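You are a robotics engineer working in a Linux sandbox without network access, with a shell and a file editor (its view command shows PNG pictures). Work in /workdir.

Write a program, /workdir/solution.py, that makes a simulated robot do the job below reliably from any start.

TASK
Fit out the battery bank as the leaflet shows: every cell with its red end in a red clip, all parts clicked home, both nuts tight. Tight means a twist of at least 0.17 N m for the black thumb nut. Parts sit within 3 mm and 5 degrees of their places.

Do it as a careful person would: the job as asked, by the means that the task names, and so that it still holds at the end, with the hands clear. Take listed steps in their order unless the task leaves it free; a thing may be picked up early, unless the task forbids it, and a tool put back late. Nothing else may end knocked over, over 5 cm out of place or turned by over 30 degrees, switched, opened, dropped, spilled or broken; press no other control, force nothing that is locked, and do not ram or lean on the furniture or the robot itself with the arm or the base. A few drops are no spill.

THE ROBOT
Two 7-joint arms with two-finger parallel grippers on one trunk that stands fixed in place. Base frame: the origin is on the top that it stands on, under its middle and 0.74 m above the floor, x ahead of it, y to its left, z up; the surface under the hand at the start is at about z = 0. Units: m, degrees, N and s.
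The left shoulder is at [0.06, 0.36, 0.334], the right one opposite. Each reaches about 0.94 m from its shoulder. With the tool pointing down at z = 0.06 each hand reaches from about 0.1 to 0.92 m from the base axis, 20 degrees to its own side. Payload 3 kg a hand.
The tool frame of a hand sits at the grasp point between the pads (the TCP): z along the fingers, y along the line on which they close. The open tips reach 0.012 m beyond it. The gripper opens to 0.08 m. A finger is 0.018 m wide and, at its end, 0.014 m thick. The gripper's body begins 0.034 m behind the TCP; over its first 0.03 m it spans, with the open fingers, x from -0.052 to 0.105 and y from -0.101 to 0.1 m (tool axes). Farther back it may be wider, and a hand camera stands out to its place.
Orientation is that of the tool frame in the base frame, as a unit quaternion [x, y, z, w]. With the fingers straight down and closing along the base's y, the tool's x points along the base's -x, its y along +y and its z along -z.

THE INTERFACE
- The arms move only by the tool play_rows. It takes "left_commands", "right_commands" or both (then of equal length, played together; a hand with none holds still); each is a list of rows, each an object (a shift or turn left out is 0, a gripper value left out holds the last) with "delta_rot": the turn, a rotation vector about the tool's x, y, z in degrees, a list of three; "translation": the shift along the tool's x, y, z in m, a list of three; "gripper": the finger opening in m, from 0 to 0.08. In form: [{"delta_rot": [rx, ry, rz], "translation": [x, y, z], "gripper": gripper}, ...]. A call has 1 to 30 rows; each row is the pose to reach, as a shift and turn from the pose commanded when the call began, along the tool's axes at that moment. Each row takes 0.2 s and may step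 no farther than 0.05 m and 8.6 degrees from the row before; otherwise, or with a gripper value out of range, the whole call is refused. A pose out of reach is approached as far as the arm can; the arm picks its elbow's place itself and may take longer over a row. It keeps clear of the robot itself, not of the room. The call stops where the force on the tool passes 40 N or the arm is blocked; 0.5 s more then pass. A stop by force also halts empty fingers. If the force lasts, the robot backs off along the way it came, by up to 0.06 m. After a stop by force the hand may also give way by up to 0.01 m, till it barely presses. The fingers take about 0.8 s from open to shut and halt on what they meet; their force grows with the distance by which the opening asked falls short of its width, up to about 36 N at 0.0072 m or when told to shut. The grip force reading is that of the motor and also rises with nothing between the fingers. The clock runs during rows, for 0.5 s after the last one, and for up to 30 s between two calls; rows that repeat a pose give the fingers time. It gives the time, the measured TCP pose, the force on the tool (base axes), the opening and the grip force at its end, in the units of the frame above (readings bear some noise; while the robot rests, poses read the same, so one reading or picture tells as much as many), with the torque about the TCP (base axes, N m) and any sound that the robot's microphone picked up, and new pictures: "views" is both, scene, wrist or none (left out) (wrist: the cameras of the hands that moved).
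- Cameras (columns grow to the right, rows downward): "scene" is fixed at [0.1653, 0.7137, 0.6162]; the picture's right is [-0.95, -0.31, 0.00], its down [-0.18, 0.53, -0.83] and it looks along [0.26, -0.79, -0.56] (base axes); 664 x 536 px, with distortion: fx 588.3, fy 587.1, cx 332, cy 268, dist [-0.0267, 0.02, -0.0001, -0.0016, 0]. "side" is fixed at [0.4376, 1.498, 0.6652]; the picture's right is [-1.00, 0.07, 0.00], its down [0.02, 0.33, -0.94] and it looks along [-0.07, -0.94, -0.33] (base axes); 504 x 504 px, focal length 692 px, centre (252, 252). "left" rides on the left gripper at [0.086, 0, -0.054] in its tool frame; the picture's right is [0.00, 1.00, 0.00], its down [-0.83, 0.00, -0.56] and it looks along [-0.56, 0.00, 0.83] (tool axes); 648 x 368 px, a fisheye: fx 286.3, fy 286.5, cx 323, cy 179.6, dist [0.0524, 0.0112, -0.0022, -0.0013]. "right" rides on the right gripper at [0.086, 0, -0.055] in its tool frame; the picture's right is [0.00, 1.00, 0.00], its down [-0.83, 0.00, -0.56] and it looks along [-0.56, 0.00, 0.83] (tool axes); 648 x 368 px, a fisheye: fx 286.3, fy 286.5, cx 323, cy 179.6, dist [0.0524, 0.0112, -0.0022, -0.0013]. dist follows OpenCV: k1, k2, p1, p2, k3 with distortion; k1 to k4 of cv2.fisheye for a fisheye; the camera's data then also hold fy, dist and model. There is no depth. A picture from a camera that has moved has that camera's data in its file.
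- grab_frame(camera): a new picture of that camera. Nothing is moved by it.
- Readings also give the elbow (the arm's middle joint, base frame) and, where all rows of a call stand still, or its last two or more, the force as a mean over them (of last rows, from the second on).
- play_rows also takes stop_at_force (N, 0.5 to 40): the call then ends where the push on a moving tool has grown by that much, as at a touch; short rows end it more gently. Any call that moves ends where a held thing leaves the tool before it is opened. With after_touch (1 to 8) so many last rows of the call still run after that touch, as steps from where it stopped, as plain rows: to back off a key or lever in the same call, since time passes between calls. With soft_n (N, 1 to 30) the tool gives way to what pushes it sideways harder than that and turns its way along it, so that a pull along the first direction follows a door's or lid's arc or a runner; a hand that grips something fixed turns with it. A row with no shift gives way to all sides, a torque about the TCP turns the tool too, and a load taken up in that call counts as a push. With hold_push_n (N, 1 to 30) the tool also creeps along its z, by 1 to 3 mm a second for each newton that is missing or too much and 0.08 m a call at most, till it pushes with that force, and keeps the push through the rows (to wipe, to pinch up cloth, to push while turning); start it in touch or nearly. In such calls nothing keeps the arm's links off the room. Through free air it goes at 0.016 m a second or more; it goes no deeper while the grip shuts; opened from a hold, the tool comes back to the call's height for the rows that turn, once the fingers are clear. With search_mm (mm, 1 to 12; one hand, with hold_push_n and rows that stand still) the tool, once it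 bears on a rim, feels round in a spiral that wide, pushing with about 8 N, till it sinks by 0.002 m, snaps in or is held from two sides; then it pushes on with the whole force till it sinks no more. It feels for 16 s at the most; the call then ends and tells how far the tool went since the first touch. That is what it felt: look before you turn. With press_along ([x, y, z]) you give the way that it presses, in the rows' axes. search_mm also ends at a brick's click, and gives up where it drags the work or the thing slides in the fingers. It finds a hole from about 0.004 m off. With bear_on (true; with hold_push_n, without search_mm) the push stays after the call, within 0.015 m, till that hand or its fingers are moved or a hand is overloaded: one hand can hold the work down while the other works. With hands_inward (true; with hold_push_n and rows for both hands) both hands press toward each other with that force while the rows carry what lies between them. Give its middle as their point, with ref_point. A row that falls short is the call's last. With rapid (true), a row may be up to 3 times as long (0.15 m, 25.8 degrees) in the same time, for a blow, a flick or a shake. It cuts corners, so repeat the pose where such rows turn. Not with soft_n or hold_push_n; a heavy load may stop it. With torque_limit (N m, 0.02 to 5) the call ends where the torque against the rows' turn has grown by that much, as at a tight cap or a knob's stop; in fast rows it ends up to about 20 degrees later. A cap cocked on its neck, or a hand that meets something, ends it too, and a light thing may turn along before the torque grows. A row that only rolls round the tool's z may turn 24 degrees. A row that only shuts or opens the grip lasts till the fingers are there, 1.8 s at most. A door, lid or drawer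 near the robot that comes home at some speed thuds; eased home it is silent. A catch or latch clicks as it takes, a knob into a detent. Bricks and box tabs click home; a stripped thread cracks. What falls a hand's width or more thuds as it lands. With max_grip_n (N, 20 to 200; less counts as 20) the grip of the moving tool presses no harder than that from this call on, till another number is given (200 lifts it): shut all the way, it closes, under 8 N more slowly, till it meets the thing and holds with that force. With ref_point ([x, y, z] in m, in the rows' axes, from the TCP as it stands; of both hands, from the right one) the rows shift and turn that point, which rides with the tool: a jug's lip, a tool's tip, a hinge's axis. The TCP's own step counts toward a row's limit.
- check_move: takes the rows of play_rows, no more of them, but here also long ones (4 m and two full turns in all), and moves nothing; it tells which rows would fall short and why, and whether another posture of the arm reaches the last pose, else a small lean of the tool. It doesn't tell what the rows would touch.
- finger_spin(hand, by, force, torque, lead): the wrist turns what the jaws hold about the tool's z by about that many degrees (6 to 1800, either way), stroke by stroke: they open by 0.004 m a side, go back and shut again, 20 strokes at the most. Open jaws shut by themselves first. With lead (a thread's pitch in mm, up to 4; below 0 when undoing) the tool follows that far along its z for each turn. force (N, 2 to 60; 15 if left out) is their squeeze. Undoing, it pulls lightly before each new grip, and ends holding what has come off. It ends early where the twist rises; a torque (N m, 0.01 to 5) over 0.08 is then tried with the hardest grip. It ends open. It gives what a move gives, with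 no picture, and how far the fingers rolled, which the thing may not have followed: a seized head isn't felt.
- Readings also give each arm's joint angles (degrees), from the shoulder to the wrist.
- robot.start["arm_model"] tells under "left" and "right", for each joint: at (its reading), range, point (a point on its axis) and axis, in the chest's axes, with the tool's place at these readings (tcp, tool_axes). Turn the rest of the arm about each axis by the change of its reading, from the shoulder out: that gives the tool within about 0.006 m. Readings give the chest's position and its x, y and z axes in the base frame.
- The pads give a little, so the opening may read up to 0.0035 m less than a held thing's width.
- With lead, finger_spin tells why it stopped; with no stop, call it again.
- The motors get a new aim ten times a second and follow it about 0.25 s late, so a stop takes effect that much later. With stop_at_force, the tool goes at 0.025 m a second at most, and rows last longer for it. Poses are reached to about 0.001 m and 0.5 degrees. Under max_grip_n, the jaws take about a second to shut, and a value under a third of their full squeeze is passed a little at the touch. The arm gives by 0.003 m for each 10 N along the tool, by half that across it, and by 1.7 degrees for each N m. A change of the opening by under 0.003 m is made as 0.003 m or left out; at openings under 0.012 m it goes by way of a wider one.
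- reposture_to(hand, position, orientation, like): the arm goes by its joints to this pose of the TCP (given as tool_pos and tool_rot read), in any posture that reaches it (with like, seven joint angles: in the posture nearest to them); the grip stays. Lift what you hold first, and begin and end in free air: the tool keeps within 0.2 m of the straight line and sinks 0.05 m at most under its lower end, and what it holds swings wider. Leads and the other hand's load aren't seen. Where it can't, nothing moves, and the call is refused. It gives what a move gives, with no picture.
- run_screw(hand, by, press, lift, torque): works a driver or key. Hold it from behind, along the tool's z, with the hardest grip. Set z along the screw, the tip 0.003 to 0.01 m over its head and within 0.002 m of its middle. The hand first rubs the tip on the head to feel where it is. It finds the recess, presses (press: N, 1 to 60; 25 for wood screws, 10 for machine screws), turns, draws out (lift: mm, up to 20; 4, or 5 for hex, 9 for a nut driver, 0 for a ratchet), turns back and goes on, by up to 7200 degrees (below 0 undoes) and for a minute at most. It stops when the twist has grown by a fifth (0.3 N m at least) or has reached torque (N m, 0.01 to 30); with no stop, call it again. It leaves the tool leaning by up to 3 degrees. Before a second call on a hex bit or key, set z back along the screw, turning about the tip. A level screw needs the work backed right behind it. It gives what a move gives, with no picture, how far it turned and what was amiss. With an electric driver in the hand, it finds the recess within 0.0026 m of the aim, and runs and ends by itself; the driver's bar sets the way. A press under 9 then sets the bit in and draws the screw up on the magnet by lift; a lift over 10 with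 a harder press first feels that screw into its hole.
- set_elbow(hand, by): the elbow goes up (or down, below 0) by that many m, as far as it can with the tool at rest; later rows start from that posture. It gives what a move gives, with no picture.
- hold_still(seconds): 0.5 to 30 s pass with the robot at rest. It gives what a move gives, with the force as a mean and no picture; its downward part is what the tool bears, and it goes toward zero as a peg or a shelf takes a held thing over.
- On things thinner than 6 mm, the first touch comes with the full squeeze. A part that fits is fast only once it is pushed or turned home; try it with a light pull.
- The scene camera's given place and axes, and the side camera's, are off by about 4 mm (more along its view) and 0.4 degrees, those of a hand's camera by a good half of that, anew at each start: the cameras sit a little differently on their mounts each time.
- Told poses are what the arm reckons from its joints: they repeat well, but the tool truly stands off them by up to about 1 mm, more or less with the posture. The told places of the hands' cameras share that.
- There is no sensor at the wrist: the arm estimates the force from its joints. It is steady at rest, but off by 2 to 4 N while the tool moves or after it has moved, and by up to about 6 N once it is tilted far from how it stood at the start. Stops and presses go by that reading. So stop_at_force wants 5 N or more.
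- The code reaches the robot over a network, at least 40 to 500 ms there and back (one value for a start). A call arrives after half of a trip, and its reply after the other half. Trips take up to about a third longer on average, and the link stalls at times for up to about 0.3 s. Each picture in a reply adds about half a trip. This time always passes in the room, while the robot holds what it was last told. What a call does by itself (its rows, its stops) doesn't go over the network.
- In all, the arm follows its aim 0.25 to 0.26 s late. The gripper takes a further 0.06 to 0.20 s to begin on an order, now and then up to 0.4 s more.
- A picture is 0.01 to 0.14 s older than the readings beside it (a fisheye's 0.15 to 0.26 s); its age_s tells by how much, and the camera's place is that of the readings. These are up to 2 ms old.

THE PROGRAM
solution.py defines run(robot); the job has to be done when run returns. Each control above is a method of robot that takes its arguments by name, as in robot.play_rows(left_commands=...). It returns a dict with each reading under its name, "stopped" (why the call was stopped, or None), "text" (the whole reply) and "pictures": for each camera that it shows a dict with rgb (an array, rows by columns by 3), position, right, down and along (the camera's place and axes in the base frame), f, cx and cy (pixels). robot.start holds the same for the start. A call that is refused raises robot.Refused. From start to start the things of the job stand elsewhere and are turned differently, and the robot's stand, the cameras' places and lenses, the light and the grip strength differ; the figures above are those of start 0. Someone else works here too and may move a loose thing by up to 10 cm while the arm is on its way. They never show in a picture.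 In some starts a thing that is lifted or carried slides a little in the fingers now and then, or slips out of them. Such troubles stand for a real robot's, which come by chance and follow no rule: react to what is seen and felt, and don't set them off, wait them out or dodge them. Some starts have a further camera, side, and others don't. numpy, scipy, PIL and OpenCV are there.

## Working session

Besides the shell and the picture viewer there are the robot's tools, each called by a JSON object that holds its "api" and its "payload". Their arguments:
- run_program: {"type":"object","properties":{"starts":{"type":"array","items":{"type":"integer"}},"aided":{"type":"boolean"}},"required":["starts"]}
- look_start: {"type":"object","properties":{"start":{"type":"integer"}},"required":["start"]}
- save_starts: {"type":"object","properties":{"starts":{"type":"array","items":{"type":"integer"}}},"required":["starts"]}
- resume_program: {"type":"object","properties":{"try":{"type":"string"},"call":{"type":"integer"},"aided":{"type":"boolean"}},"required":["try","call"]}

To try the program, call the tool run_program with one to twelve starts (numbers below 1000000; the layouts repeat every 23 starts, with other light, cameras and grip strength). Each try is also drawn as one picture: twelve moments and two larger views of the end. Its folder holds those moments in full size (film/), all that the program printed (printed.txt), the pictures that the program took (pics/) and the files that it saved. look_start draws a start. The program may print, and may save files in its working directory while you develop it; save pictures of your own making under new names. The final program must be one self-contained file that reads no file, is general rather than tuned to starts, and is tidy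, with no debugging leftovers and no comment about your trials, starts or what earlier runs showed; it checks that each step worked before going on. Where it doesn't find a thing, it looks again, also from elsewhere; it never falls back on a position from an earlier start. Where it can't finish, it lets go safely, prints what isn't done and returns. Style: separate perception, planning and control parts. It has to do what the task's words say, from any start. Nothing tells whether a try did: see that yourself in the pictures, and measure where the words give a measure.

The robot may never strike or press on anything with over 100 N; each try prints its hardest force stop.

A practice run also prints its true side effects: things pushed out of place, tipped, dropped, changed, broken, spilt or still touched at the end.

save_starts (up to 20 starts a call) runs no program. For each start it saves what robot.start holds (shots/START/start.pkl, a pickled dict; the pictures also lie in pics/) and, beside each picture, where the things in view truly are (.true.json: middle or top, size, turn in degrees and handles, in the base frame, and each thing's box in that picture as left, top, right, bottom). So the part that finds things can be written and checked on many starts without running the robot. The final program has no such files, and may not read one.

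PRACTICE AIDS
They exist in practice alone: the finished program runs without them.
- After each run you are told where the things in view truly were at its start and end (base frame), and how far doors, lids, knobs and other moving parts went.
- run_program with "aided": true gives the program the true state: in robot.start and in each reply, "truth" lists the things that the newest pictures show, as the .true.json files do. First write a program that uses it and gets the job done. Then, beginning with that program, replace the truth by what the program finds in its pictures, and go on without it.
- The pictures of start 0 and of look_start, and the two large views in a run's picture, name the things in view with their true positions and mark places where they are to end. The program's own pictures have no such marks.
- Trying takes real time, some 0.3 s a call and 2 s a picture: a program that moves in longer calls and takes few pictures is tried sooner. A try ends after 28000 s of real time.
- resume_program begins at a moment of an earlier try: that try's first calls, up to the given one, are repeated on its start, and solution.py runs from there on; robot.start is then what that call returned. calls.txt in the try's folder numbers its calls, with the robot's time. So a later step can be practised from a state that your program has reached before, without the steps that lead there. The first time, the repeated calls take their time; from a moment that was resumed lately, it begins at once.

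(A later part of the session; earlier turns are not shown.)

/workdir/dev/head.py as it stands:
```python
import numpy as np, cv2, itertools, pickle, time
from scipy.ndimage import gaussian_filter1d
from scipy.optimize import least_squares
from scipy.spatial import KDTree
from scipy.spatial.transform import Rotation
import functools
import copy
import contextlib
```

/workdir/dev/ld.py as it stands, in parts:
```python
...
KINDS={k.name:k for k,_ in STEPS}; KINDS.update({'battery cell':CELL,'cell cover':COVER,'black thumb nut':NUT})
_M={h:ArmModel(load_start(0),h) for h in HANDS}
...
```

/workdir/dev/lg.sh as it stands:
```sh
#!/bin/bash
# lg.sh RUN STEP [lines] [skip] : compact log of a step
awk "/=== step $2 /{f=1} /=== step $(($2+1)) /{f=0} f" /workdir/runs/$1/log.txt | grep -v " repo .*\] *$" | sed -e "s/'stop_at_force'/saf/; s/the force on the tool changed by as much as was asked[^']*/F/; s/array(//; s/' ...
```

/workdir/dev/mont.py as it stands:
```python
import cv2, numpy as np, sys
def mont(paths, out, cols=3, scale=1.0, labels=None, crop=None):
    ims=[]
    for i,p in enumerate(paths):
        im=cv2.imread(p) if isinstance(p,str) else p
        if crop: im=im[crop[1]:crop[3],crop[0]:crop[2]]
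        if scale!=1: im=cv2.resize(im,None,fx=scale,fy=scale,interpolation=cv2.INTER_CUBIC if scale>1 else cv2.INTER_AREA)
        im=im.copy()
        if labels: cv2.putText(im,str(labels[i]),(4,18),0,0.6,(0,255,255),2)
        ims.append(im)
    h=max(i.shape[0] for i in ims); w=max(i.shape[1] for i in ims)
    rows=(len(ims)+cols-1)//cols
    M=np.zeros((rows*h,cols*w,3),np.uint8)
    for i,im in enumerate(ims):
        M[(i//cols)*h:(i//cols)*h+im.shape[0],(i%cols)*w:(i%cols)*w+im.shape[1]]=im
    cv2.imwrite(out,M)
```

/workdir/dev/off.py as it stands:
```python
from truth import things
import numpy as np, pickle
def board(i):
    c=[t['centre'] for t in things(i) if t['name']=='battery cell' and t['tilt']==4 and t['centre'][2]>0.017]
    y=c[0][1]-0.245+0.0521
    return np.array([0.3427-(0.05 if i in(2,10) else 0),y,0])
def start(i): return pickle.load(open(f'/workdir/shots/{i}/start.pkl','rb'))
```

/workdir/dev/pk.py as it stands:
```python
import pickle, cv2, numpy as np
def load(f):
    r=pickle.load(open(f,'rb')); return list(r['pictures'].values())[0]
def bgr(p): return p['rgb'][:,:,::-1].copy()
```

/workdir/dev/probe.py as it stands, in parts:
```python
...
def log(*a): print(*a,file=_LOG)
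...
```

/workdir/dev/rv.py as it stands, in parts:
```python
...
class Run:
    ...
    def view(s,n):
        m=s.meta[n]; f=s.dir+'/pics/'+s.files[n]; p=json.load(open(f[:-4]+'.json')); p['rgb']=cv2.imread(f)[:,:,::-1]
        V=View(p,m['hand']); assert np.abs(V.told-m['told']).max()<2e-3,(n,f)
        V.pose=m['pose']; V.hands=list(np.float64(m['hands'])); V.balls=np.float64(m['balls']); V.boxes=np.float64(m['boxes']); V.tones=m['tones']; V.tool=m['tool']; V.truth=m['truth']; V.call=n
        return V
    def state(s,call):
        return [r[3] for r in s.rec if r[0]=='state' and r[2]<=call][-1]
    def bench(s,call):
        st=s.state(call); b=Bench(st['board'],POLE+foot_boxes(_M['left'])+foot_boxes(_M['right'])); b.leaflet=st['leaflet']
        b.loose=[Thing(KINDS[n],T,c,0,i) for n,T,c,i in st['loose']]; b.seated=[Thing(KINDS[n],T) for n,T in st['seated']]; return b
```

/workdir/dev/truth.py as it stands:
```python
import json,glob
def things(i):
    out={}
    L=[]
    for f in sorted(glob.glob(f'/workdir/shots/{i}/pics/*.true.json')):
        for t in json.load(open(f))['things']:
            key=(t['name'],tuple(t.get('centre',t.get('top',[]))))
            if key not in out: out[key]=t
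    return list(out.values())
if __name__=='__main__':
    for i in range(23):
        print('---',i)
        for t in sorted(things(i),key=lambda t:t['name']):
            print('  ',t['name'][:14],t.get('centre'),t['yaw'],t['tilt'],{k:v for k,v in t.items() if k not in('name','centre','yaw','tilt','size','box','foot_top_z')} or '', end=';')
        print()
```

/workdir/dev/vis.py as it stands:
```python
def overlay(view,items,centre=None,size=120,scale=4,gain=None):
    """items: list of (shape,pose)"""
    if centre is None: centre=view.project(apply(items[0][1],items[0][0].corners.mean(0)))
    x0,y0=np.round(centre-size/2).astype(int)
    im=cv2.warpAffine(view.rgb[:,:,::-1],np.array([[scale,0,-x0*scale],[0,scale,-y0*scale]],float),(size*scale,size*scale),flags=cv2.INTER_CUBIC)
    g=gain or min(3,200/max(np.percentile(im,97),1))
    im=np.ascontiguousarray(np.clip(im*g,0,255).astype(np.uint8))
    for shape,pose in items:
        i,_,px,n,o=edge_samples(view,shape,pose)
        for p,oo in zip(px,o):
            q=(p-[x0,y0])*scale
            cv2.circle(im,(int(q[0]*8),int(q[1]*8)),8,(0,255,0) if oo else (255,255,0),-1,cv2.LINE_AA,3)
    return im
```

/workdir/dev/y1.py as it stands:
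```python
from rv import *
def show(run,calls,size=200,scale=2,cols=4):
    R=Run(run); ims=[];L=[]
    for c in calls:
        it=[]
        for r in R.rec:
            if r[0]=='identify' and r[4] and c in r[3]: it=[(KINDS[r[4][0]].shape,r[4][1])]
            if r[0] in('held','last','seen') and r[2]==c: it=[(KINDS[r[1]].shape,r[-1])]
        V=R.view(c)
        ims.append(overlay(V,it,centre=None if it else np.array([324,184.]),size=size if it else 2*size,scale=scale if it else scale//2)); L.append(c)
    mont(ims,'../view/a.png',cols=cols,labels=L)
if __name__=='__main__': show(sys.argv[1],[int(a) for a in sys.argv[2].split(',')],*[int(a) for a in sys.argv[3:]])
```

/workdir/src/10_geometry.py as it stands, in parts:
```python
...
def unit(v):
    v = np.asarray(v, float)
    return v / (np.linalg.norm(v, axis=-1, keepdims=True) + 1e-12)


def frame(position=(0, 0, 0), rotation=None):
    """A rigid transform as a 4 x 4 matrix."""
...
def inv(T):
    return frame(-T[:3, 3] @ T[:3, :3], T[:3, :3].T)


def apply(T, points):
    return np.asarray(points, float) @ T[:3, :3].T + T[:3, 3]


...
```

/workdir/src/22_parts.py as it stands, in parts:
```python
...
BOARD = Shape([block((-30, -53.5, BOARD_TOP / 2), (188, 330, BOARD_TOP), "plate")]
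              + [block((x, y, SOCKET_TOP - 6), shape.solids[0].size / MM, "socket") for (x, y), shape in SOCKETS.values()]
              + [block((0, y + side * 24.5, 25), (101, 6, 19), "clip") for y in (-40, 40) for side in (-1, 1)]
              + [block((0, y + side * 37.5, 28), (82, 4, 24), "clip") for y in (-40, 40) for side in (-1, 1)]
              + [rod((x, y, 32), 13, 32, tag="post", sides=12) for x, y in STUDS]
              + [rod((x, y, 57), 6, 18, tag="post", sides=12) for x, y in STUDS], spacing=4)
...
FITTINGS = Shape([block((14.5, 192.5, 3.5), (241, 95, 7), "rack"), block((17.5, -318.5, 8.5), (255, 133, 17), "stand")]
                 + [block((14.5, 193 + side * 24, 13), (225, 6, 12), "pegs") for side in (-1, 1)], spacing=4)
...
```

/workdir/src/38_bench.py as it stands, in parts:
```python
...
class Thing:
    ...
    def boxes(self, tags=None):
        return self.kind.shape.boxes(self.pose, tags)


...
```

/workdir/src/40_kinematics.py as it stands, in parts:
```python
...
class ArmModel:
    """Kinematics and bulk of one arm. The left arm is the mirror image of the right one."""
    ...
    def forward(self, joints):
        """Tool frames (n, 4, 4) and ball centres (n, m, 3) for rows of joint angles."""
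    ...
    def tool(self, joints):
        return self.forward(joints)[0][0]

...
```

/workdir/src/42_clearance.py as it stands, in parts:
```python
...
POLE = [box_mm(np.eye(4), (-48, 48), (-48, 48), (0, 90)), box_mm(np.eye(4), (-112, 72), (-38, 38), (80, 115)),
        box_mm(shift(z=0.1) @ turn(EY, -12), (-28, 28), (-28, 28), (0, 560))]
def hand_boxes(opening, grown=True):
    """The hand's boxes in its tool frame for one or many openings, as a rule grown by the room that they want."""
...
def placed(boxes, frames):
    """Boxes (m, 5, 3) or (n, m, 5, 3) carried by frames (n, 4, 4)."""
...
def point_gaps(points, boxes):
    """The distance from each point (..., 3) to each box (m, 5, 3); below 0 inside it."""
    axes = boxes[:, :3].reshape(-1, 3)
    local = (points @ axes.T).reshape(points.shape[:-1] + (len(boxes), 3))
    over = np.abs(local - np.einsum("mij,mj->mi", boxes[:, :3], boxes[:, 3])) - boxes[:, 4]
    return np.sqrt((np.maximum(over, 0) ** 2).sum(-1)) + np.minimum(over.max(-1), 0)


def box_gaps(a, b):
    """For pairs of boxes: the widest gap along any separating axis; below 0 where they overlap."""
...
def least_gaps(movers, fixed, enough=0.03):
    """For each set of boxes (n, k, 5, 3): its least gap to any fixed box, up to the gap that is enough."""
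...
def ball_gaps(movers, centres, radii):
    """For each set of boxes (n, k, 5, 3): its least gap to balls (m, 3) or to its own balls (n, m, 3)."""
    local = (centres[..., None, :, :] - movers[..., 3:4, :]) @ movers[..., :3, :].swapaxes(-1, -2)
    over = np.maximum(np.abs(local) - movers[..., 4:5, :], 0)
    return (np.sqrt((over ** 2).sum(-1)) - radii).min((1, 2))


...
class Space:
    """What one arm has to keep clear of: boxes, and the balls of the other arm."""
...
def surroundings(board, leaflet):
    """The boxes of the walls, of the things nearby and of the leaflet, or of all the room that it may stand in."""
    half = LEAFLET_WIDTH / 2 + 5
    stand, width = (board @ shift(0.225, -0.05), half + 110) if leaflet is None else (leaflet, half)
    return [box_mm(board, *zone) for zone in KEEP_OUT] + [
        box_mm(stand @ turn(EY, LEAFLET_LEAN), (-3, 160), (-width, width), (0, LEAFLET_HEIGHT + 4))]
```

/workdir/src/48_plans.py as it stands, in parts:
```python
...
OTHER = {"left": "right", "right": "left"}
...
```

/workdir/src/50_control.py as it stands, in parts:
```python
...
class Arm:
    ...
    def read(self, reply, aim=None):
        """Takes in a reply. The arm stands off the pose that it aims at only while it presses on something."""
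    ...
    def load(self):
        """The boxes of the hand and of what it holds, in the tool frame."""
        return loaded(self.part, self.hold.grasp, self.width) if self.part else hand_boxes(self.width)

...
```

```bash
cd /workdir/dev; export OMP_NUM_THREADS=1; cat > y5.py <<'EOF'
from rv import *
from ld import _M
import re
np.set_printoptions(precision=0,suppress=True)
def parts(m,Q,w,other):
    tools,balls=m.forward(Q); r=m.RADIUS; hb=placed(hand_boxes(w,False),tools)
    ap=(np.linalg.norm(balls[:,Space.TRUNK,None]-balls[:,None,Space.FOREARM],axis=-1)-r[Space.TRUNK,None]-r[Space.FOREARM]).min((1,2))
    own=ball_gaps(hb,balls[:,Space.BEHIND_WRIST],r[Space.BEHIND_WRIST])
    w5=(ArmModel.LINK==5); o5=ball_gaps(hb,balls[:,w5],r[w5])
    mo,qo=other; to,bo=mo.forward(qo)
    oth=np.minimum((np.linalg.norm(balls[:,:,None]-bo[0],axis=-1)-r[:,None]-r).min((1,2)),np.minimum(ball_gaps(hb,bo[0],r),least_gaps(hb,placed(hand_boxes(0.04,False),to)[0],0.1)))
    pole=np.minimum((point_gaps(balls[:,Space.MOVING],np.array(POLE)).min(2)-r[Space.MOVING]).min(1),least_gaps(hb,np.array(POLE),0.1))
    p=tools[:,:3,3]; d=unit(p[-1]-p[0]); t=np.clip((p-p[0])@d,0,np.linalg.norm(p[-1]-p[0])); swing=np.linalg.norm(p-p[0]-t[:,None]*d,axis=1).max()
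    return np.array([ap.min(),own.min(),o5.min(),oth.min(),pole.min(),swing,min(p[0,2],p[-1,2])-p[:,2].min()])*1000
rows=[]
for run in sys.argv[1:]:
    R=Run(run); q={'l':None,'r':None}; exact={'l':0,'r':0}; w={'l':.08,'r':.08}; S={r[2]:r[3]['joints'] for r in R.rec if r[0]=='state'}
    for l in open(R.dir+'/log.txt'):
        m=re.match(r'\s*#(\d+) (REFUSED reposture_to (\w)|\d+ (\w+) (\w))',l)
        if not m: continue
        n=int(m[1]); h=m[3] or m[5]; H={'l':'left','r':'right'}[h]; o='lr'[h=='l']
        if n-1 in S: q={k[0]:v for k,v in S[n-1].items()}; exact={'l':1,'r':1}
        if m[3] or m[4]=='repo':
            g=np.array(re.findall(r'\[([^\]]*)\]',l.split('{')[0])[-1].split(),float)
            if q[h] is not None and q[o] is not None: rows.append((run,n,bool(m[3]),exact[h],q[h],g,parts(_M[H],np.linspace(q[h],g,25),w[h],(_M[OTHER[H]],q[o]))))
            if not m[3]: q[h]=g; exact[h]=1
        elif "'n'" in l: exact[h]=0
        if not m[3]: w[h]=float(re.search(r' w ([\d.-]+)',l)[1])/1000
pickle.dump(rows,open('cal/repo.pkl','wb'))
A=np.array([r[6] for r in rows if not r[2] and r[3]]); print(len(A),'accepted; low pct',np.percentile(A,[0,1,5],axis=0).round().tolist(),'high',np.percentile(A,[99,100],axis=0).round().tolist())
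seen=set()
for r in rows:
    key=(r[0],tuple(r[4].round()))
    if r[2] and r[3] and key not in seen and len(seen)<45: seen.add(key); print(r[0][9:],r[1],r[4].round().astype(int).tolist(),r[5].astype(int).tolist(),r[6].astype(int).tolist())
print(sum(r[2] and not r[3] for r in rows),'inexact refusals')
EOF
python y5.py 019_start0 019_start5 019_start20 019_start14 | sed 's/, / /g'
```

```text
1451 accepted; low pct [[26.0 -16.0 -16.0 7.0 9.0 0.0 0.0] [42.0 46.0 56.0 21.0 26.0 0.0 0.0] [77.0 77.0 56.0 32.0 44.0 1.0 0.0]] high [[202.0 182.0 74.0 100.0 100.0 136.0 22.0] [208.0 184.0 74.0 100.0 100.0 210.0 30.0]]
0 51 [5 29 57 142 -57 16 -83] [-30 61 97 151 -85 0 -78] [68 165 58 48 66 52 0]
0 136 [10 13 35 158 125 -18 -84] [-9 -10 36 130 80 29 -73] [98 88 58 100 100 73 0]
0 364 [2 11 51 144 119 -15 1] [44 -17 -23 157 26 33 39] [99 161 56 100 100 65 0]
0 445 [9 5 11 153 130 -11 -26] [53 -2 -12 150 100 37 -138] [108 151 58 100 100 57 0]
5 526 [10 -19 9 143 81 29 -30] [27 20 31 140 156 -25 -11] [128 154 62 100 81 83 0]
5 529 [22 -17 25 141 97 10 -20] [27 20 31 140 156 -25 -11] [131 154 64 100 81 60 0]
5 531 [20 -14 26 150 105 19 -14] [27 20 31 140 156 -25 -11] [114 154 64 100 81 44 0]
5 585 [24 5 28 139 -93 2 -24] [79 17 -37 143 -156 -25 22] [128 147 56 100 100 43 0]
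5 588 [32 8 22 141 -103 -6 -19] [79 17 -37 143 -156 -25 22] [128 147 56 100 100 30 1]
5 590 [46 -17 2 144 -108 -1 3] [79 17 -37 143 -156 -25 22] [126 147 56 100 100 49 0]
20 94 [-16 38 64 142 -62 41 -171] [-32 31 56 142 -101 -20 -58] [123 157 58 100 100 41 0]
20 97 [-19 20 71 124 -66 29 -136] [-32 31 56 142 -101 -20 -58] [129 157 58 100 100 34 0]
20 99 [-11 30 62 132 -61 17 -102] [-32 31 56 142 -101 -20 -58] [129 157 58 100 100 22 0]
20 101 [-13 23 62 133 -62 11 -94] [-32 31 56 142 -101 -20 -58] [129 157 58 100 100 19 0]
20 128 [-30 32 67 133 -120 -17 -50] [-18 40 66 142 -66 41 -169] [126 158 58 100 100 51 0]
20 130 [-29 33 62 136 -91 -7 -77] [-18 40 66 142 -66 41 -169] [126 166 59 100 100 25 0]
20 429 [2 -16 17 147 61 5 -106] [25 20 33 140 154 -25 -100] [120 160 63 100 76 68 0]
20 433 [11 -4 27 139 124 8 -101] [25 20 33 140 154 -25 -100] [133 160 63 100 76 32 0]
20 435 [14 -1 33 134 133 -2 -114] [25 20 33 140 154 -25 -100] [133 160 63 100 76 25 0]
20 529 [42 -6 -15 163 -127 12 -191] [-8 7 39 142 76 58 -100] [75 146 63 100 100 82 0]
14 51 [92 -5 -45 123 -25 2 27] [94 -50 -70 140 -21 -27 -48] [133 152 56 100 100 53 0]
14 146 [-11 -17 -43 152 -70 29 -132] [28 20 -47 148 -141 -23 -144] [95 111 73 100 100 108 0]
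14 166 [5 -7 -50 135 -118 11 39] [36 17 -59 156 -135 -21 25] [78 76 56 100 100 71 0]
14 171 [32 0 -85 152 -92 -15 52] [124 -63 -104 158 -41 -11 46] [56 157 58 100 100 138 0]
14 199 [73 -32 -81 149 -92 -16 -45] [27 16 -51 142 -128 -20 -132] [78 158 58 100 100 25 0]
14 201 [61 -29 -88 141 -134 -12 -87] [25 15 -46 154 -146 -19 -143] [84 74 59 100 100 15 0]
14 203 [20 -29 -68 119 -107 11 -110] [23 -8 -57 137 -126 -3 -127] [138 180 67 100 100 41 0]
14 205 [21 -22 -48 124 -108 14 -105] [25 15 -46 154 -146 -19 -143] [84 74 65 100 100 115 0]
14 207 [22 -14 -52 124 -120 23 -125] [25 15 -46 154 -146 -19 -143] [84 74 73 100 100 104 0]
14 209 [9 -5 -44 131 -139 -4 -135] [25 15 -46 154 -146 -19 -143] [84 74 73 100 100 47 0]
14 211 [14 0 -33 139 -150 -18 -141] [66 -33 -63 146 -74 0 -51] [111 162 58 100 100 17 0]
14 231 [13 -19 17 128 -136 16 -122] [-14 15 58 143 -87 4 -37] [120 163 58 100 100 60 0]
14 237 [-82 -2 85 154 3 25 32] [-73 85 83 146 -53 -12 22] [106 162 56 100 100 66 0]
14 267 [14 -36 23 142 -66 58 42] [16 -6 -34 154 -153 -20 42] [106 110 57 100 100 119 0]
14 290 [64 22 -20 99 34 63 92] [40 -4 -13 155 114 77 -154] [104 127 56 100 100 24 15]
14 293 [59 16 -7 96 45 65 66] [40 -4 -13 155 114 77 -154] [104 127 56 41 100 11 0]
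14 323 [-20 -20 27 149 65 17 4] [-50 14 39 144 160 -26 5] [116 156 57 100 100 100 0]
14 374 [-26 -9 51 160 119 76 4] [-26 -14 54 156 119 85 -147] [93 118 58 100 100 2 0]
14 415 [60 -26 -78 126 -116 16 -3] [36 13 -41 146 -160 -25 8] [122 146 57 100 100 94 0]
14 418 [62 -9 -58 127 -136 6 -5] [36 13 -41 146 -160 -25 8] [122 146 57 100 100 44 0]
14 700 [-27 -22 -13 109 5 50 -59] [22 -57 17 122 18 81 -71] [163 119 58 100 100 145 0]
14 718 [-8 -54 14 59 81 87 7] [1 -71 -17 28 85 75 -32] [195 121 57 100 100 59 0]
14 720 [-5 -31 12 28 80 83 -21] [20 -34 50 78 74 78 -10] [195 132 63 100 100 72 0]
14 862 [-10 7 21 133 4 31 32] [34 -58 -3 113 46 73 2] [145 140 56 100 100 142 0]
14 1120 [46 -29 31 100 35 8 -19] [62 -46 48 117 20 33 5] [170 165 57 100 33 41 0]
47 inexact refusals
```

```bash
cd /workdir/dev; export OMP_NUM_THREADS=1; python - <<'EOF'
from ld import *
from ld import _M
print(_M['left'].limits.T.round())
rows=pickle.load(open('cal/repo.pkl','rb'))
ref=np.array([r[2] for r in rows]); S=np.array([r[4] for r in rows]); G=np.array([r[5] for r in rows]); ex=np.array([r[3] for r in rows])>0
e=[-40,-25,-20,-15,-10,-5,0,5,10,20,30,50,200]
for name,v,m in(('goal q6 (start>10)',G[:,5],S[:,5]>10),('start q6 (goal>10)',S[:,5],G[:,5]>10)):
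    print(name,' '.join('%d:%d/%d'%(a,(ref&m&(v>=a)&(v<b)).sum(),(m&(v>=a)&(v<b)).sum()) for a,b in zip(e,e[1:])))
m=(G[:,5]>-8)&(S[:,5]>-8); print(ref[m].sum(),m.sum())
seen=set()
for r,k in zip(rows,m):
    if k and r[2] and (r[0],r[1]//4) not in seen: seen.add((r[0],r[1]//4)); print(r[0][9:],r[1],r[3],*[str(x.round().astype(int).tolist()).replace(',','') for x in r[4:]])
EOF
```

```text
[[-164.  -99. -164.    6. -164.  -33. -209.]
 [ 164.   99.  164.  174.  164.  179.  119.]]
goal q6 (start>10) -40:3/4 -25:9/18 -20:10/13 -15:1/4 -10:0/8 -5:2/12 0:3/25 5:0/25 10:0/111 20:2/168 30:4/409 50:38/731
start q6 (goal>10) -40:8/9 -25:0/10 -20:25/32 -15:13/21 -10:1/9 -5:2/12 0:1/16 5:4/25 10:5/133 20:1/159 30:7/397 50:31/732
57 1568
0 51 1 [5 29 57 142 -57 16 -83] [-30 61 97 151 -85 0 -78] [69 166 59 49 66 53 0]
0 327 0 [-25 7 90 168 -32 14 -41] [-23 -4 67 137 16 -4 -21] [39 156 60 100 24 62 0]
5 206 0 [-5 8 25 145 100 64 25] [31 7 1 140 99 48 -142] [124 141 56 100 100 5 2]
5 724 0 [10 -1 15 146 90 51 -137] [2 15 21 142 105 70 21] [122 137 56 100 100 6 0]
20 130 1 [-29 33 62 136 -91 -7 -77] [-18 40 66 142 -66 41 -169] [126 166 59 100 100 26 0]
20 473 0 [-61 -20 139 149 -5 17 99] [-42 -20 82 151 106 55 -134] [112 150 56 100 9 61 0]
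20 529 1 [42 -6 -15 163 -127 12 -191] [-8 7 39 142 76 58 -100] [75 147 63 100 100 83 0]
20 619 0 [108 11 -49 158 -127 -3 -206] [76 -16 -30 121 -83 46 -183] [65 121 63 100 15 133 0]
14 184 0 [12 -15 15 157 99 59 -136] [-20 -2 49 154 114 72 26] [100 134 56 100 100 10 3]
14 197 0 [106 -91 -113 161 -56 2 34] [24 -6 -48 142 -149 13 -139] [37 163 56 100 100 92 0]
14 203 1 [20 -29 -68 119 -107 11 -110] [23 -8 -57 137 -126 -3 -127] [139 180 67 100 100 42 0]
14 231 1 [13 -19 17 128 -136 16 -122] [-14 15 58 143 -87 4 -37] [120 163 59 100 100 60 0]
14 232 1 [13 -19 17 128 -136 16 -122] [2 -67 21 136 -61 28 -72] [141 159 59 100 100 45 0]
14 290 1 [64 22 -20 99 34 63 92] [40 -4 -13 155 114 77 -154] [104 128 56 100 100 25 15]
14 293 1 [59 16 -7 96 45 65 66] [40 -4 -13 155 114 77 -154] [104 127 56 41 100 12 0]
14 367 0 [-30 -4 51 159 110 82 77] [-26 -14 54 156 119 85 -147] [96 116 56 100 100 3 0]
14 368 0 [-30 -4 51 159 110 82 77] [-26 -14 54 156 119 85 -147] [96 116 56 100 100 3 0]
14 372 0 [-30 -4 51 159 110 82 77] [-33 -13 60 156 102 76 -130] [96 122 56 100 100 2 0]
14 507 0 [21 -16 5 158 96 58 -139] [26 -9 7 154 104 54 38] [98 142 56 100 100 1 0]
14 508 0 [21 -16 5 158 96 58 -139] [26 -9 7 154 104 54 38] [98 142 56 100 100 1 0]
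14 700 1 [-27 -22 -13 109 5 50 -59] [22 -57 17 122 18 81 -71] [163 119 59 100 100 146 0]
14 718 1 [-8 -54 14 59 81 87 7] [1 -71 -17 28 85 75 -32] [196 122 57 100 100 60 0]
14 720 1 [-5 -31 12 28 80 83 -21] [20 -34 50 78 74 78 -10] [196 132 64 100 100 72 0]
14 862 1 [-10 7 21 133 4 31 32] [34 -58 -3 113 46 73 2] [146 140 56 100 100 142 0]
14 1120 1 [46 -29 31 100 35 8 -19] [62 -46 48 117 20 33 5] [170 165 58 100 34 42 0]
14 1131 1 [122 -21 9 94 -80 -4 38] [98 -21 0 98 -60 28 16] [192 162 56 100 59 50 0]
14 1189 1 [37 -20 -4 74 14 66 -9] [94 -18 8 91 29 56 39] [197 147 56 100 94 105 0]
14 1193 1 [91 -51 35 108 -32 83 47] [145 -82 73 143 -79 100 103] [113 97 59 100 100 76 0]
14 1198 1 [111 -38 21 118 19 70 81] [89 -60 5 123 -1 55 79] [162 139 63 100 33 43 0]
14 1262 1 [-10 -39 25 90 -31 39 -37] [12 -57 51 81 -27 28 -21] [198 155 61 100 71 83 0]
14 1265 1 [16 -12 56 68 -52 34 -36] [37 2 78 80 -56 39 -31] [204 156 61 73 31 44 0]
14 1274 1 [55 -5 100 104 33 23 13] [51 -13 66 93 19 42 11] [186 160 56 100 71 37 0]
14 1304 1 [-32 -6 5 116 12 30 -80] [2 -54 -3 121 30 62 -4] [165 149 59 100 100 62 0]
14 1497 1 [-57 43 84 150 57 62 -118] [-49 -10 91 135 104 110 -179] [114 126 71 100 100 28 0]
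14 1551 0 [16 -16 10 158 98 59 42] [14 -3 15 157 118 71 -192] [98 135 56 100 100 3 0]
14 1552 0 [16 -16 10 158 98 59 42] [14 -3 15 157 118 71 -192] [98 135 56 100 100 3 0]
14 1565 0 [68 -10 -47 161 109 67 77] [-71 -18 54 156 94 2 -45] [91 145 56 100 100 90 19]
```

```bash
cd /workdir/dev; export OMP_NUM_THREADS=1; cat > y6.py <<'EOF'
from rv import *
import re
def study(run,cl,ct):
    R=Run(run); V=R.view(cl); st=R.state(cl); B=st['board']; b=R.bench(cl)
    last=[r for r in R.rec if r[0]=='last' and r[2]==cl][0]; k=KINDS[last[1]]; L=open(R.dir+'/log.txt').read()
    m=re.search(r'#%d .*? p \[(.*?)\].* w ([\d.-]+)'%ct,L); p=apply(B,np.array(m[1].split(),float)/1000); w=float(m[2])/1000
    T=frame(p+st['cal'][V.hand][1],V.tool[:3,:3]); P=last[-1]; a=placed(hand_boxes(w,False),T[None])[0]
    print(run,ct,k.name,'tool in B',((inv(B)@T)[:3,3]*1000).round(1),(inv(B)@T)[:3,1:3].T.round(2).tolist(),'offset',st['cal'][V.hand][1]*1000)
    for name,f in (('board',BOARD.boxes(B)),('fit',FITTINGS.boxes(B)),('sur',surroundings(B,b.leaflet)),('feet',b.feet),('part',k.shape.boxes(P)),('others',[x for t in b.loose+b.seated if np.linalg.norm(t.spot-P[:3,3])>0.02 for x in t.boxes()])):
        f=np.array(f); print('  ',name,sorted((round(float(box_gaps(a[i:i+1],f[j:j+1])[0]*1000),1),i,j) for i in range(len(a)) for j in range(len(f)))[:2])
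for a in sys.argv[1:]:
    r,c,t=a.split(':'); study(r,int(c),int(t))
EOF
python y6.py 019_start20:455:456; python y1.py 019_start20 455 300 2 1; cd ..; dev/lg.sh 019_start20 17 12;  dev/lg.sh 019_start14 17 30 | grep -v "^ #"
```

```text
019_start20 456 yellow fuse tool in B [-144.7   -4.5   24.3] [[0.27, 0.96, 0.0], [0.23, -0.06, -0.97]] offset [1.1655 0.1362 0.5472]
   board [(-0.1, 5, 0), (15.5, 8, 0)]
   fit [(53.9, 0, 0), (74.9, 1, 0)]
   sur [(118.4, 3, 4), (149.5, 4, 4)]
   feet [(23.9, 3, 0), (24.3, 3, 1)]
   part [(7.4, 8, 0), (8.6, 5, 0)]
   others [(45.6, 2, 26), (51.8, 2, 21)]
=== step 17 isolator link call 638 t 1529
inspect isolator link [141.2 -158.9 9.2] -> isolator link [142.9 -159.7 7.7] cr 1.13 lead 884 err [0.9 0.7 0.3] tilt 97/96 4.1s view 644
plan isolator link 0 None 0.0s
plan isolator link 0 None 0.0s
plan isolator link 0 None 0.0s
plan isolator link 0 None 0.0s
plan isolator link 0 None 0.0s
plan isolator link 4 [(l, 30, 46, 23), (r, 22, 32, 0)] 0.3s
drag (left, np.float64(0.0), [-27. , -7.2, 0. ])) 1.8s
 #645 1545 play l {grip: 0.0} p [126.8 -147.8 133.1] f [-2.3 -2.4 3.2] w 0.0
last look isolator link view 647 [-0.6 0.4 -0.1] q 0.47 err [0.3 1.1 0.2] tilt 97/96
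 #648 1551 play l {saf: 6, n: 10, d: [-0.7, -0.2, 55.4])} p [141.2 -159.6 28.2] f [0.2 -0.7 3.5] w 0.0 {stopped: F, }
=== step 17 isolator link call 1576 t 3324
inspect isolator link [193.3 -370.8 7.5] -> isolator link [192.6 -369.8 7.8] cr 1.15 lead 850 err [-0.2 1.5 0.3] tilt 96/96 3.4s view 1583
plan isolator link 106 [(r, 30, 46, 6), (l, 30, None, False), (r, 22, 32, 0)] 5.3s
last look isolator link view 1586 [0.8 -0.9 -0.5] q 0.69 err [0.6 0.7 -0.2] tilt 96/96
plan isolator link 1 [(r, 30, None, False), (l, 30, None, False), (r, 22, 32, 0)] 0.9s
held isolator link view 1592 [-2.3 -0.4 1.5 -0.1 -0.4 -0.4] q 0.78 err [0.3 2.3 3.1] tilt 1/1 0.7s
last look isolator link view 1594 [-0.6 -0.8 -0.4] q 0.08 err [-0.4 1.5 2.7] tilt 1/1
plan isolator link 1 None 1.7s
TROUBLE there is no room to put the isolator link down
plan isolator link 1 None 1.6s
TROUBLE there is no room to put the isolator link down
plan isolator link 1 None 1.5s
TROUBLE there is no room to put the isolator link down
plan isolator link 1 None 1.5s
TROUBLE there is no room to put the isolator link down
plan isolator link 1 None 1.8s
TROUBLE there is no room to put the isolator link down
plan isolator link 1 None 1.7s
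TROUBLE there is no room to put the isolator link down
plan isolator link 1 None 1.8s
TROUBLE there is no room to put the isolator link down
plan isolator link 1 None 1.7s
```

View /workdir/view/a.png

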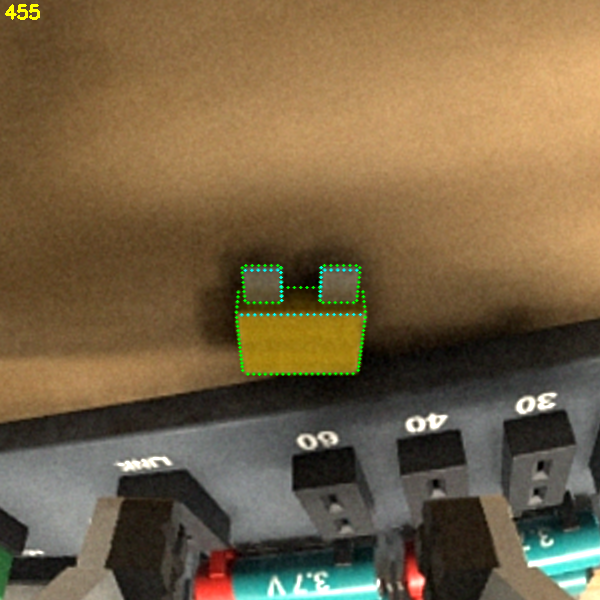

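```bash
cd /workdir
for r in 0 5 14 20; do grep -A12 "^drag" runs/019_start$r/log.txt | grep -v "repo\|grip\|^plan\|^--" | sed -e "s/'stop_at_force'/saf/; s/the force on the tool changed by as much as was asked[^']*/F/; s/array(//; s/'//g; s/  */ /g; s/\[ /[/g; s/np.float64//" | cut -c1-130 ; done | grep -A6 "^drag" | grep -v "^--\|TROUBLE\|held\|last look" | head -40; grep -h "fing " runs/019_start{0,5}/log.txt | sed 's/  */ /g' | cut -c1-190
```

```text
drag (right, (0.0), [4.6, -11.1, 0. ])) 0.9s
 #83 181 play r {saf: 6, n: 10, d: [-0.7, 0. , 55.7])} p [32.6 193.9 40.6] f [1.6 0.5 0.1] w 0.0 {stopped: F, }
 #84 182 play r {n: 4, d: [0.9, 0.6, -46. ])} p [32.5 192.1 86.3] f [1. -0.9 -1.8] w 0.0
inspect cell [32.1 192.9 13.4] -> cell [36.4 193.7 17.8] cr 0.98 lead 991 err [0.7 0.1 -0.1] tilt 91/8 1.1s view 86
drag (left, (0.0), [3.1, -11.6, 0. ])) 0.9s
 #96 181 play l {saf: 6, n: 10, d: [-2. , -0.6, 55.4])} p [36.5 189.7 40.7] f [-1.2 0.7 1.2] w 0.0 {stopped: F, }
 #97 182 play l {n: 4, d: [1.9, 0.8, -44.9])} p [34.8 189.4 85.9] f [-1.6 -0.7 -1. ] w 0.0
inspect cell [33.7 190.7 13.2] -> cell [35.8 194.6 12.9] cr 1.15 lead 1200 err [2.8 2.8 -5. ] tilt 44/45 1.3s view 99
drag (right, (0.0), [27.8, 3.7, 0. ])) 1.3s
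 #552 1208 play r {saf: 6, n: 10, d: [-0.2, -1.4, 56. ])} p [164.7 -330.8 21.4] f [-0.8 0.6 0.7] w 0.0 {stopped: F, }
 #553 1209 play r {n: 2, d: [-0. , 0. , 2.5])} p [164.8 -330.7 21.3] f [0.3 0.9 4.3] w 0.0
 #554 1211 play r {saf: 14, n: 6, d: [-25.7, -10.7, 2.5])} p [183.4 -328.4 21.5] f [-0.3 -0.2 3. ] w 0.0 {stopped: F, }
 #555 1212 play r {n: 5, d: [0.2, -0.4, -49.9])} p [182.4 -328.6 71.1] f [-0.7 0.2 0.1] w 0.0
inspect yellow fuse [182.6 -328.9 4.7] -> yellow fuse [183.3 -329.1 4.8] cr 1.03 lead 499 err [-0.4 -0. -0. ] tilt 91/90 3.2s view
drag (left, (45.0), [31.1, -31.1, 0. ])) 19.4s
 #611 1333 play l {saf: 6, n: 10, d: [-39.8, -1.5, 39.2])} p [-237. -115.3 23.9] f [-1.4 1.8 -0.1] w 0.0 {stopped: F, }
 #612 1334 play l {n: 2, d: [-1.8, 0. , 1.8])} p [-237. -115.4 23.7] f [-1.9 3.6 6.1] w 0.0
 #613 1337 play l {saf: 14, n: 9, d: [-31.1, 0.2, -31.2])} p [-206.8 -146. 23.8] f [-2.7 3.5 5.8] w 0.0
 #614 1338 play l {n: 6, d: [37.8, -0.4, -36.4])} p [-207.5 -145.6 73.6] f [-0.2 2.2 -1.4] w 0.0
inspect green fuse [-208.8 -142.2 4.8] -> green fuse [-209.5 -141. 4.9] cr 1.25 lead 631 err [-0. 0.6 0.2] tilt 92/90 3.6s view 62
drag (right, (0.0), [0., 36., 0.])) 1.8s
 #76 174 play r {saf: 6, n: 10, d: [-4. , 0.4, 56.3])} p [-4. 200. 41.1] f [-1.2 -1.3 3.6] w 0.0 {stopped: F, }
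 #77 176 play r {n: 4, d: [4. , -0.4, -42.7])} p [-3.4 196.3 83.7] f [0.6 0.8 0. ] w 0.0
inspect cell [-2. 195.7 12.3] -> cell [-1.7 192.3 17.7] cr 1.09 lead 1175 err [0.8 0.3 -0.4] tilt 47/4 0.9s view 79
drag None 0.0s
inspect cell [35.8 189.8 13.5] -> cell [34.6 190. 13.6] cr 1.07 lead 1105 err [-1. -1.8 -5.4] tilt 160/4 1.3s view 98
 #102 225 play r {saf: 8, n: 6, d: [-4.4, -6.3, 49.2])} p [36.5 191.7 23.2] f [-1.1 0.5 3.6] w 24.0
 #104 228 play r {n: 7, d: [4.2, 5. , -49.6])} p [36.1 192.2 72.3] f [-0.6 1.5 0.9] w 19.9
drag (right, (0.0), [9.3, 34.8, 0. ])) 2.9s
 #1449 3074 play r {saf: 6, n: 10, d: [-0.8, 0.3, 56. ])} p [113. -229.1 21.1] f [-1. 0.6 4.7] w 0.0 {stopped: F, }
 #1450 3075 play r {n: 2, d: [-0. , -0. , 2.5])} p [112.7 -228.7 21. ] f [-1.1 -0.2 8.7] w 0.0
 #1451 3076 play r {saf: 14, n: 8, d: [-25.4, -25.5, -0.1])} p [114.9 -225.8 21.1] f [0.7 1.1 5.6] w 0.0 {stopped: the force on th
 #1452 3078 play r {n: 5, d: [0.1, 0.1, -50. ])} p [113.7 -225.5 71. ] f [-2. 1.6 3.2] w 0.0
inspect orange fuse [116. -226.3 4.7] -> orange fuse [114.4 -227.6 4.8] cr 1.25 lead 564 err [0. 1.6 -0.1] tilt 91/90 3.3s view 14
drag (right, (0.0), [0., 60., 0.])) 7.3s
 #1461 3104 play r {saf: 6, n: 10, d: [-1. , -0.2, 55.7])} p [113.2 -227.5 20.9] f [-1.6 3.2 2.2] w 0.0 {stopped: F, }
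 #1462 3105 play r {n: 2, d: [0. , 0. , 2.5])} p [113.4 -227.5 20.9] f [-3.3 4.7 10.1] w 0.0
 #1463 3107 play r {saf: 14, n: 12, d: [15.2, -58. , -0. ])} p [113.1 -217.8 21.1] f [-2.4 0.8 4.5] w 0.0 {stopped: F, }
 #1464 3108 play r {n: 5, d: [-0.2, 0.1, -49.8])} p [112.4 -218.1 68.2] f [-1.2 1.5 0.7] w 0.0
inspect orange fuse [114.3 -217.9 4.8] -> orange fuse [115.1 -216.9 4.9] cr 1.25 lead 613 err [-0.2 1.2 -0.2] tilt 89/90 3.3s view
 #244 530 fing l {'by': 1000} p [ -0.4 -93.9 73. ] f [1.7 0.9 0.1] w 36.9 {'fingers rolled': 1000.0, 'strokes': 6}
 #245 590 fing l {'by': 1000} p [ -0.1 -94. 72.3] f [-0.3 1.3 -0.2] w 35.9 {'fingers rolled': 940.0, 'strokes': 6}
 #246 631 fing l {'by': 1000} p [ -0.2 -94.3 71.9] f [1.2 1. 0.5] w 36.6 {'stopped': 'the twist at the wrist rose to the torque asked for', 'fingers rolled': 209.0, 'strokes': 5}
 #270 734 fing r {'by': 1000} p [ 0.6 92.8 71.8] f [-0.1 -0.2 -1.1] w 35.9 {'fingers rolled': 970.0, 'strokes': 6}
 #271 794 fing r {'by': 1000} p [ 0.4 93. 69.6] f [0.4 0.5 0. ] w 35.9 {'fingers rolled': 900.0, 'strokes': 6}
 #272 829 fing r {'by': 1000} p [ 0.3 93.2 69.3] f [-0.5 0.7 -0.8] w 35.9 {'stopped': 'the twist at the wrist rose to the torque asked for', 'fingers rolled': 286.0, 'strokes': 4}
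 #397 811 fing r {'by': 1000} p [ 0.1 93. 69.9] f [0.3 0.4 0.7] w 35.9 {'fingers rolled': 1000.0, 'strokes': 7}
 #398 871 fing r {'by': 1000} p [-0.4 93.8 66.8] f [ 0.7 -1.5 0.8] w 35.9 {'fingers rolled': 960.0, 'strokes': 6}
 #399 913 fing r {'by': 1000} p [ 0.4 93.1 65.5] f [-0.2 0.2 0.3] w 35.9 {'stopped': 'the twist at the wrist rose to the torque asked for', 'fingers rolled': 208.0, 'strokes': 5}
```

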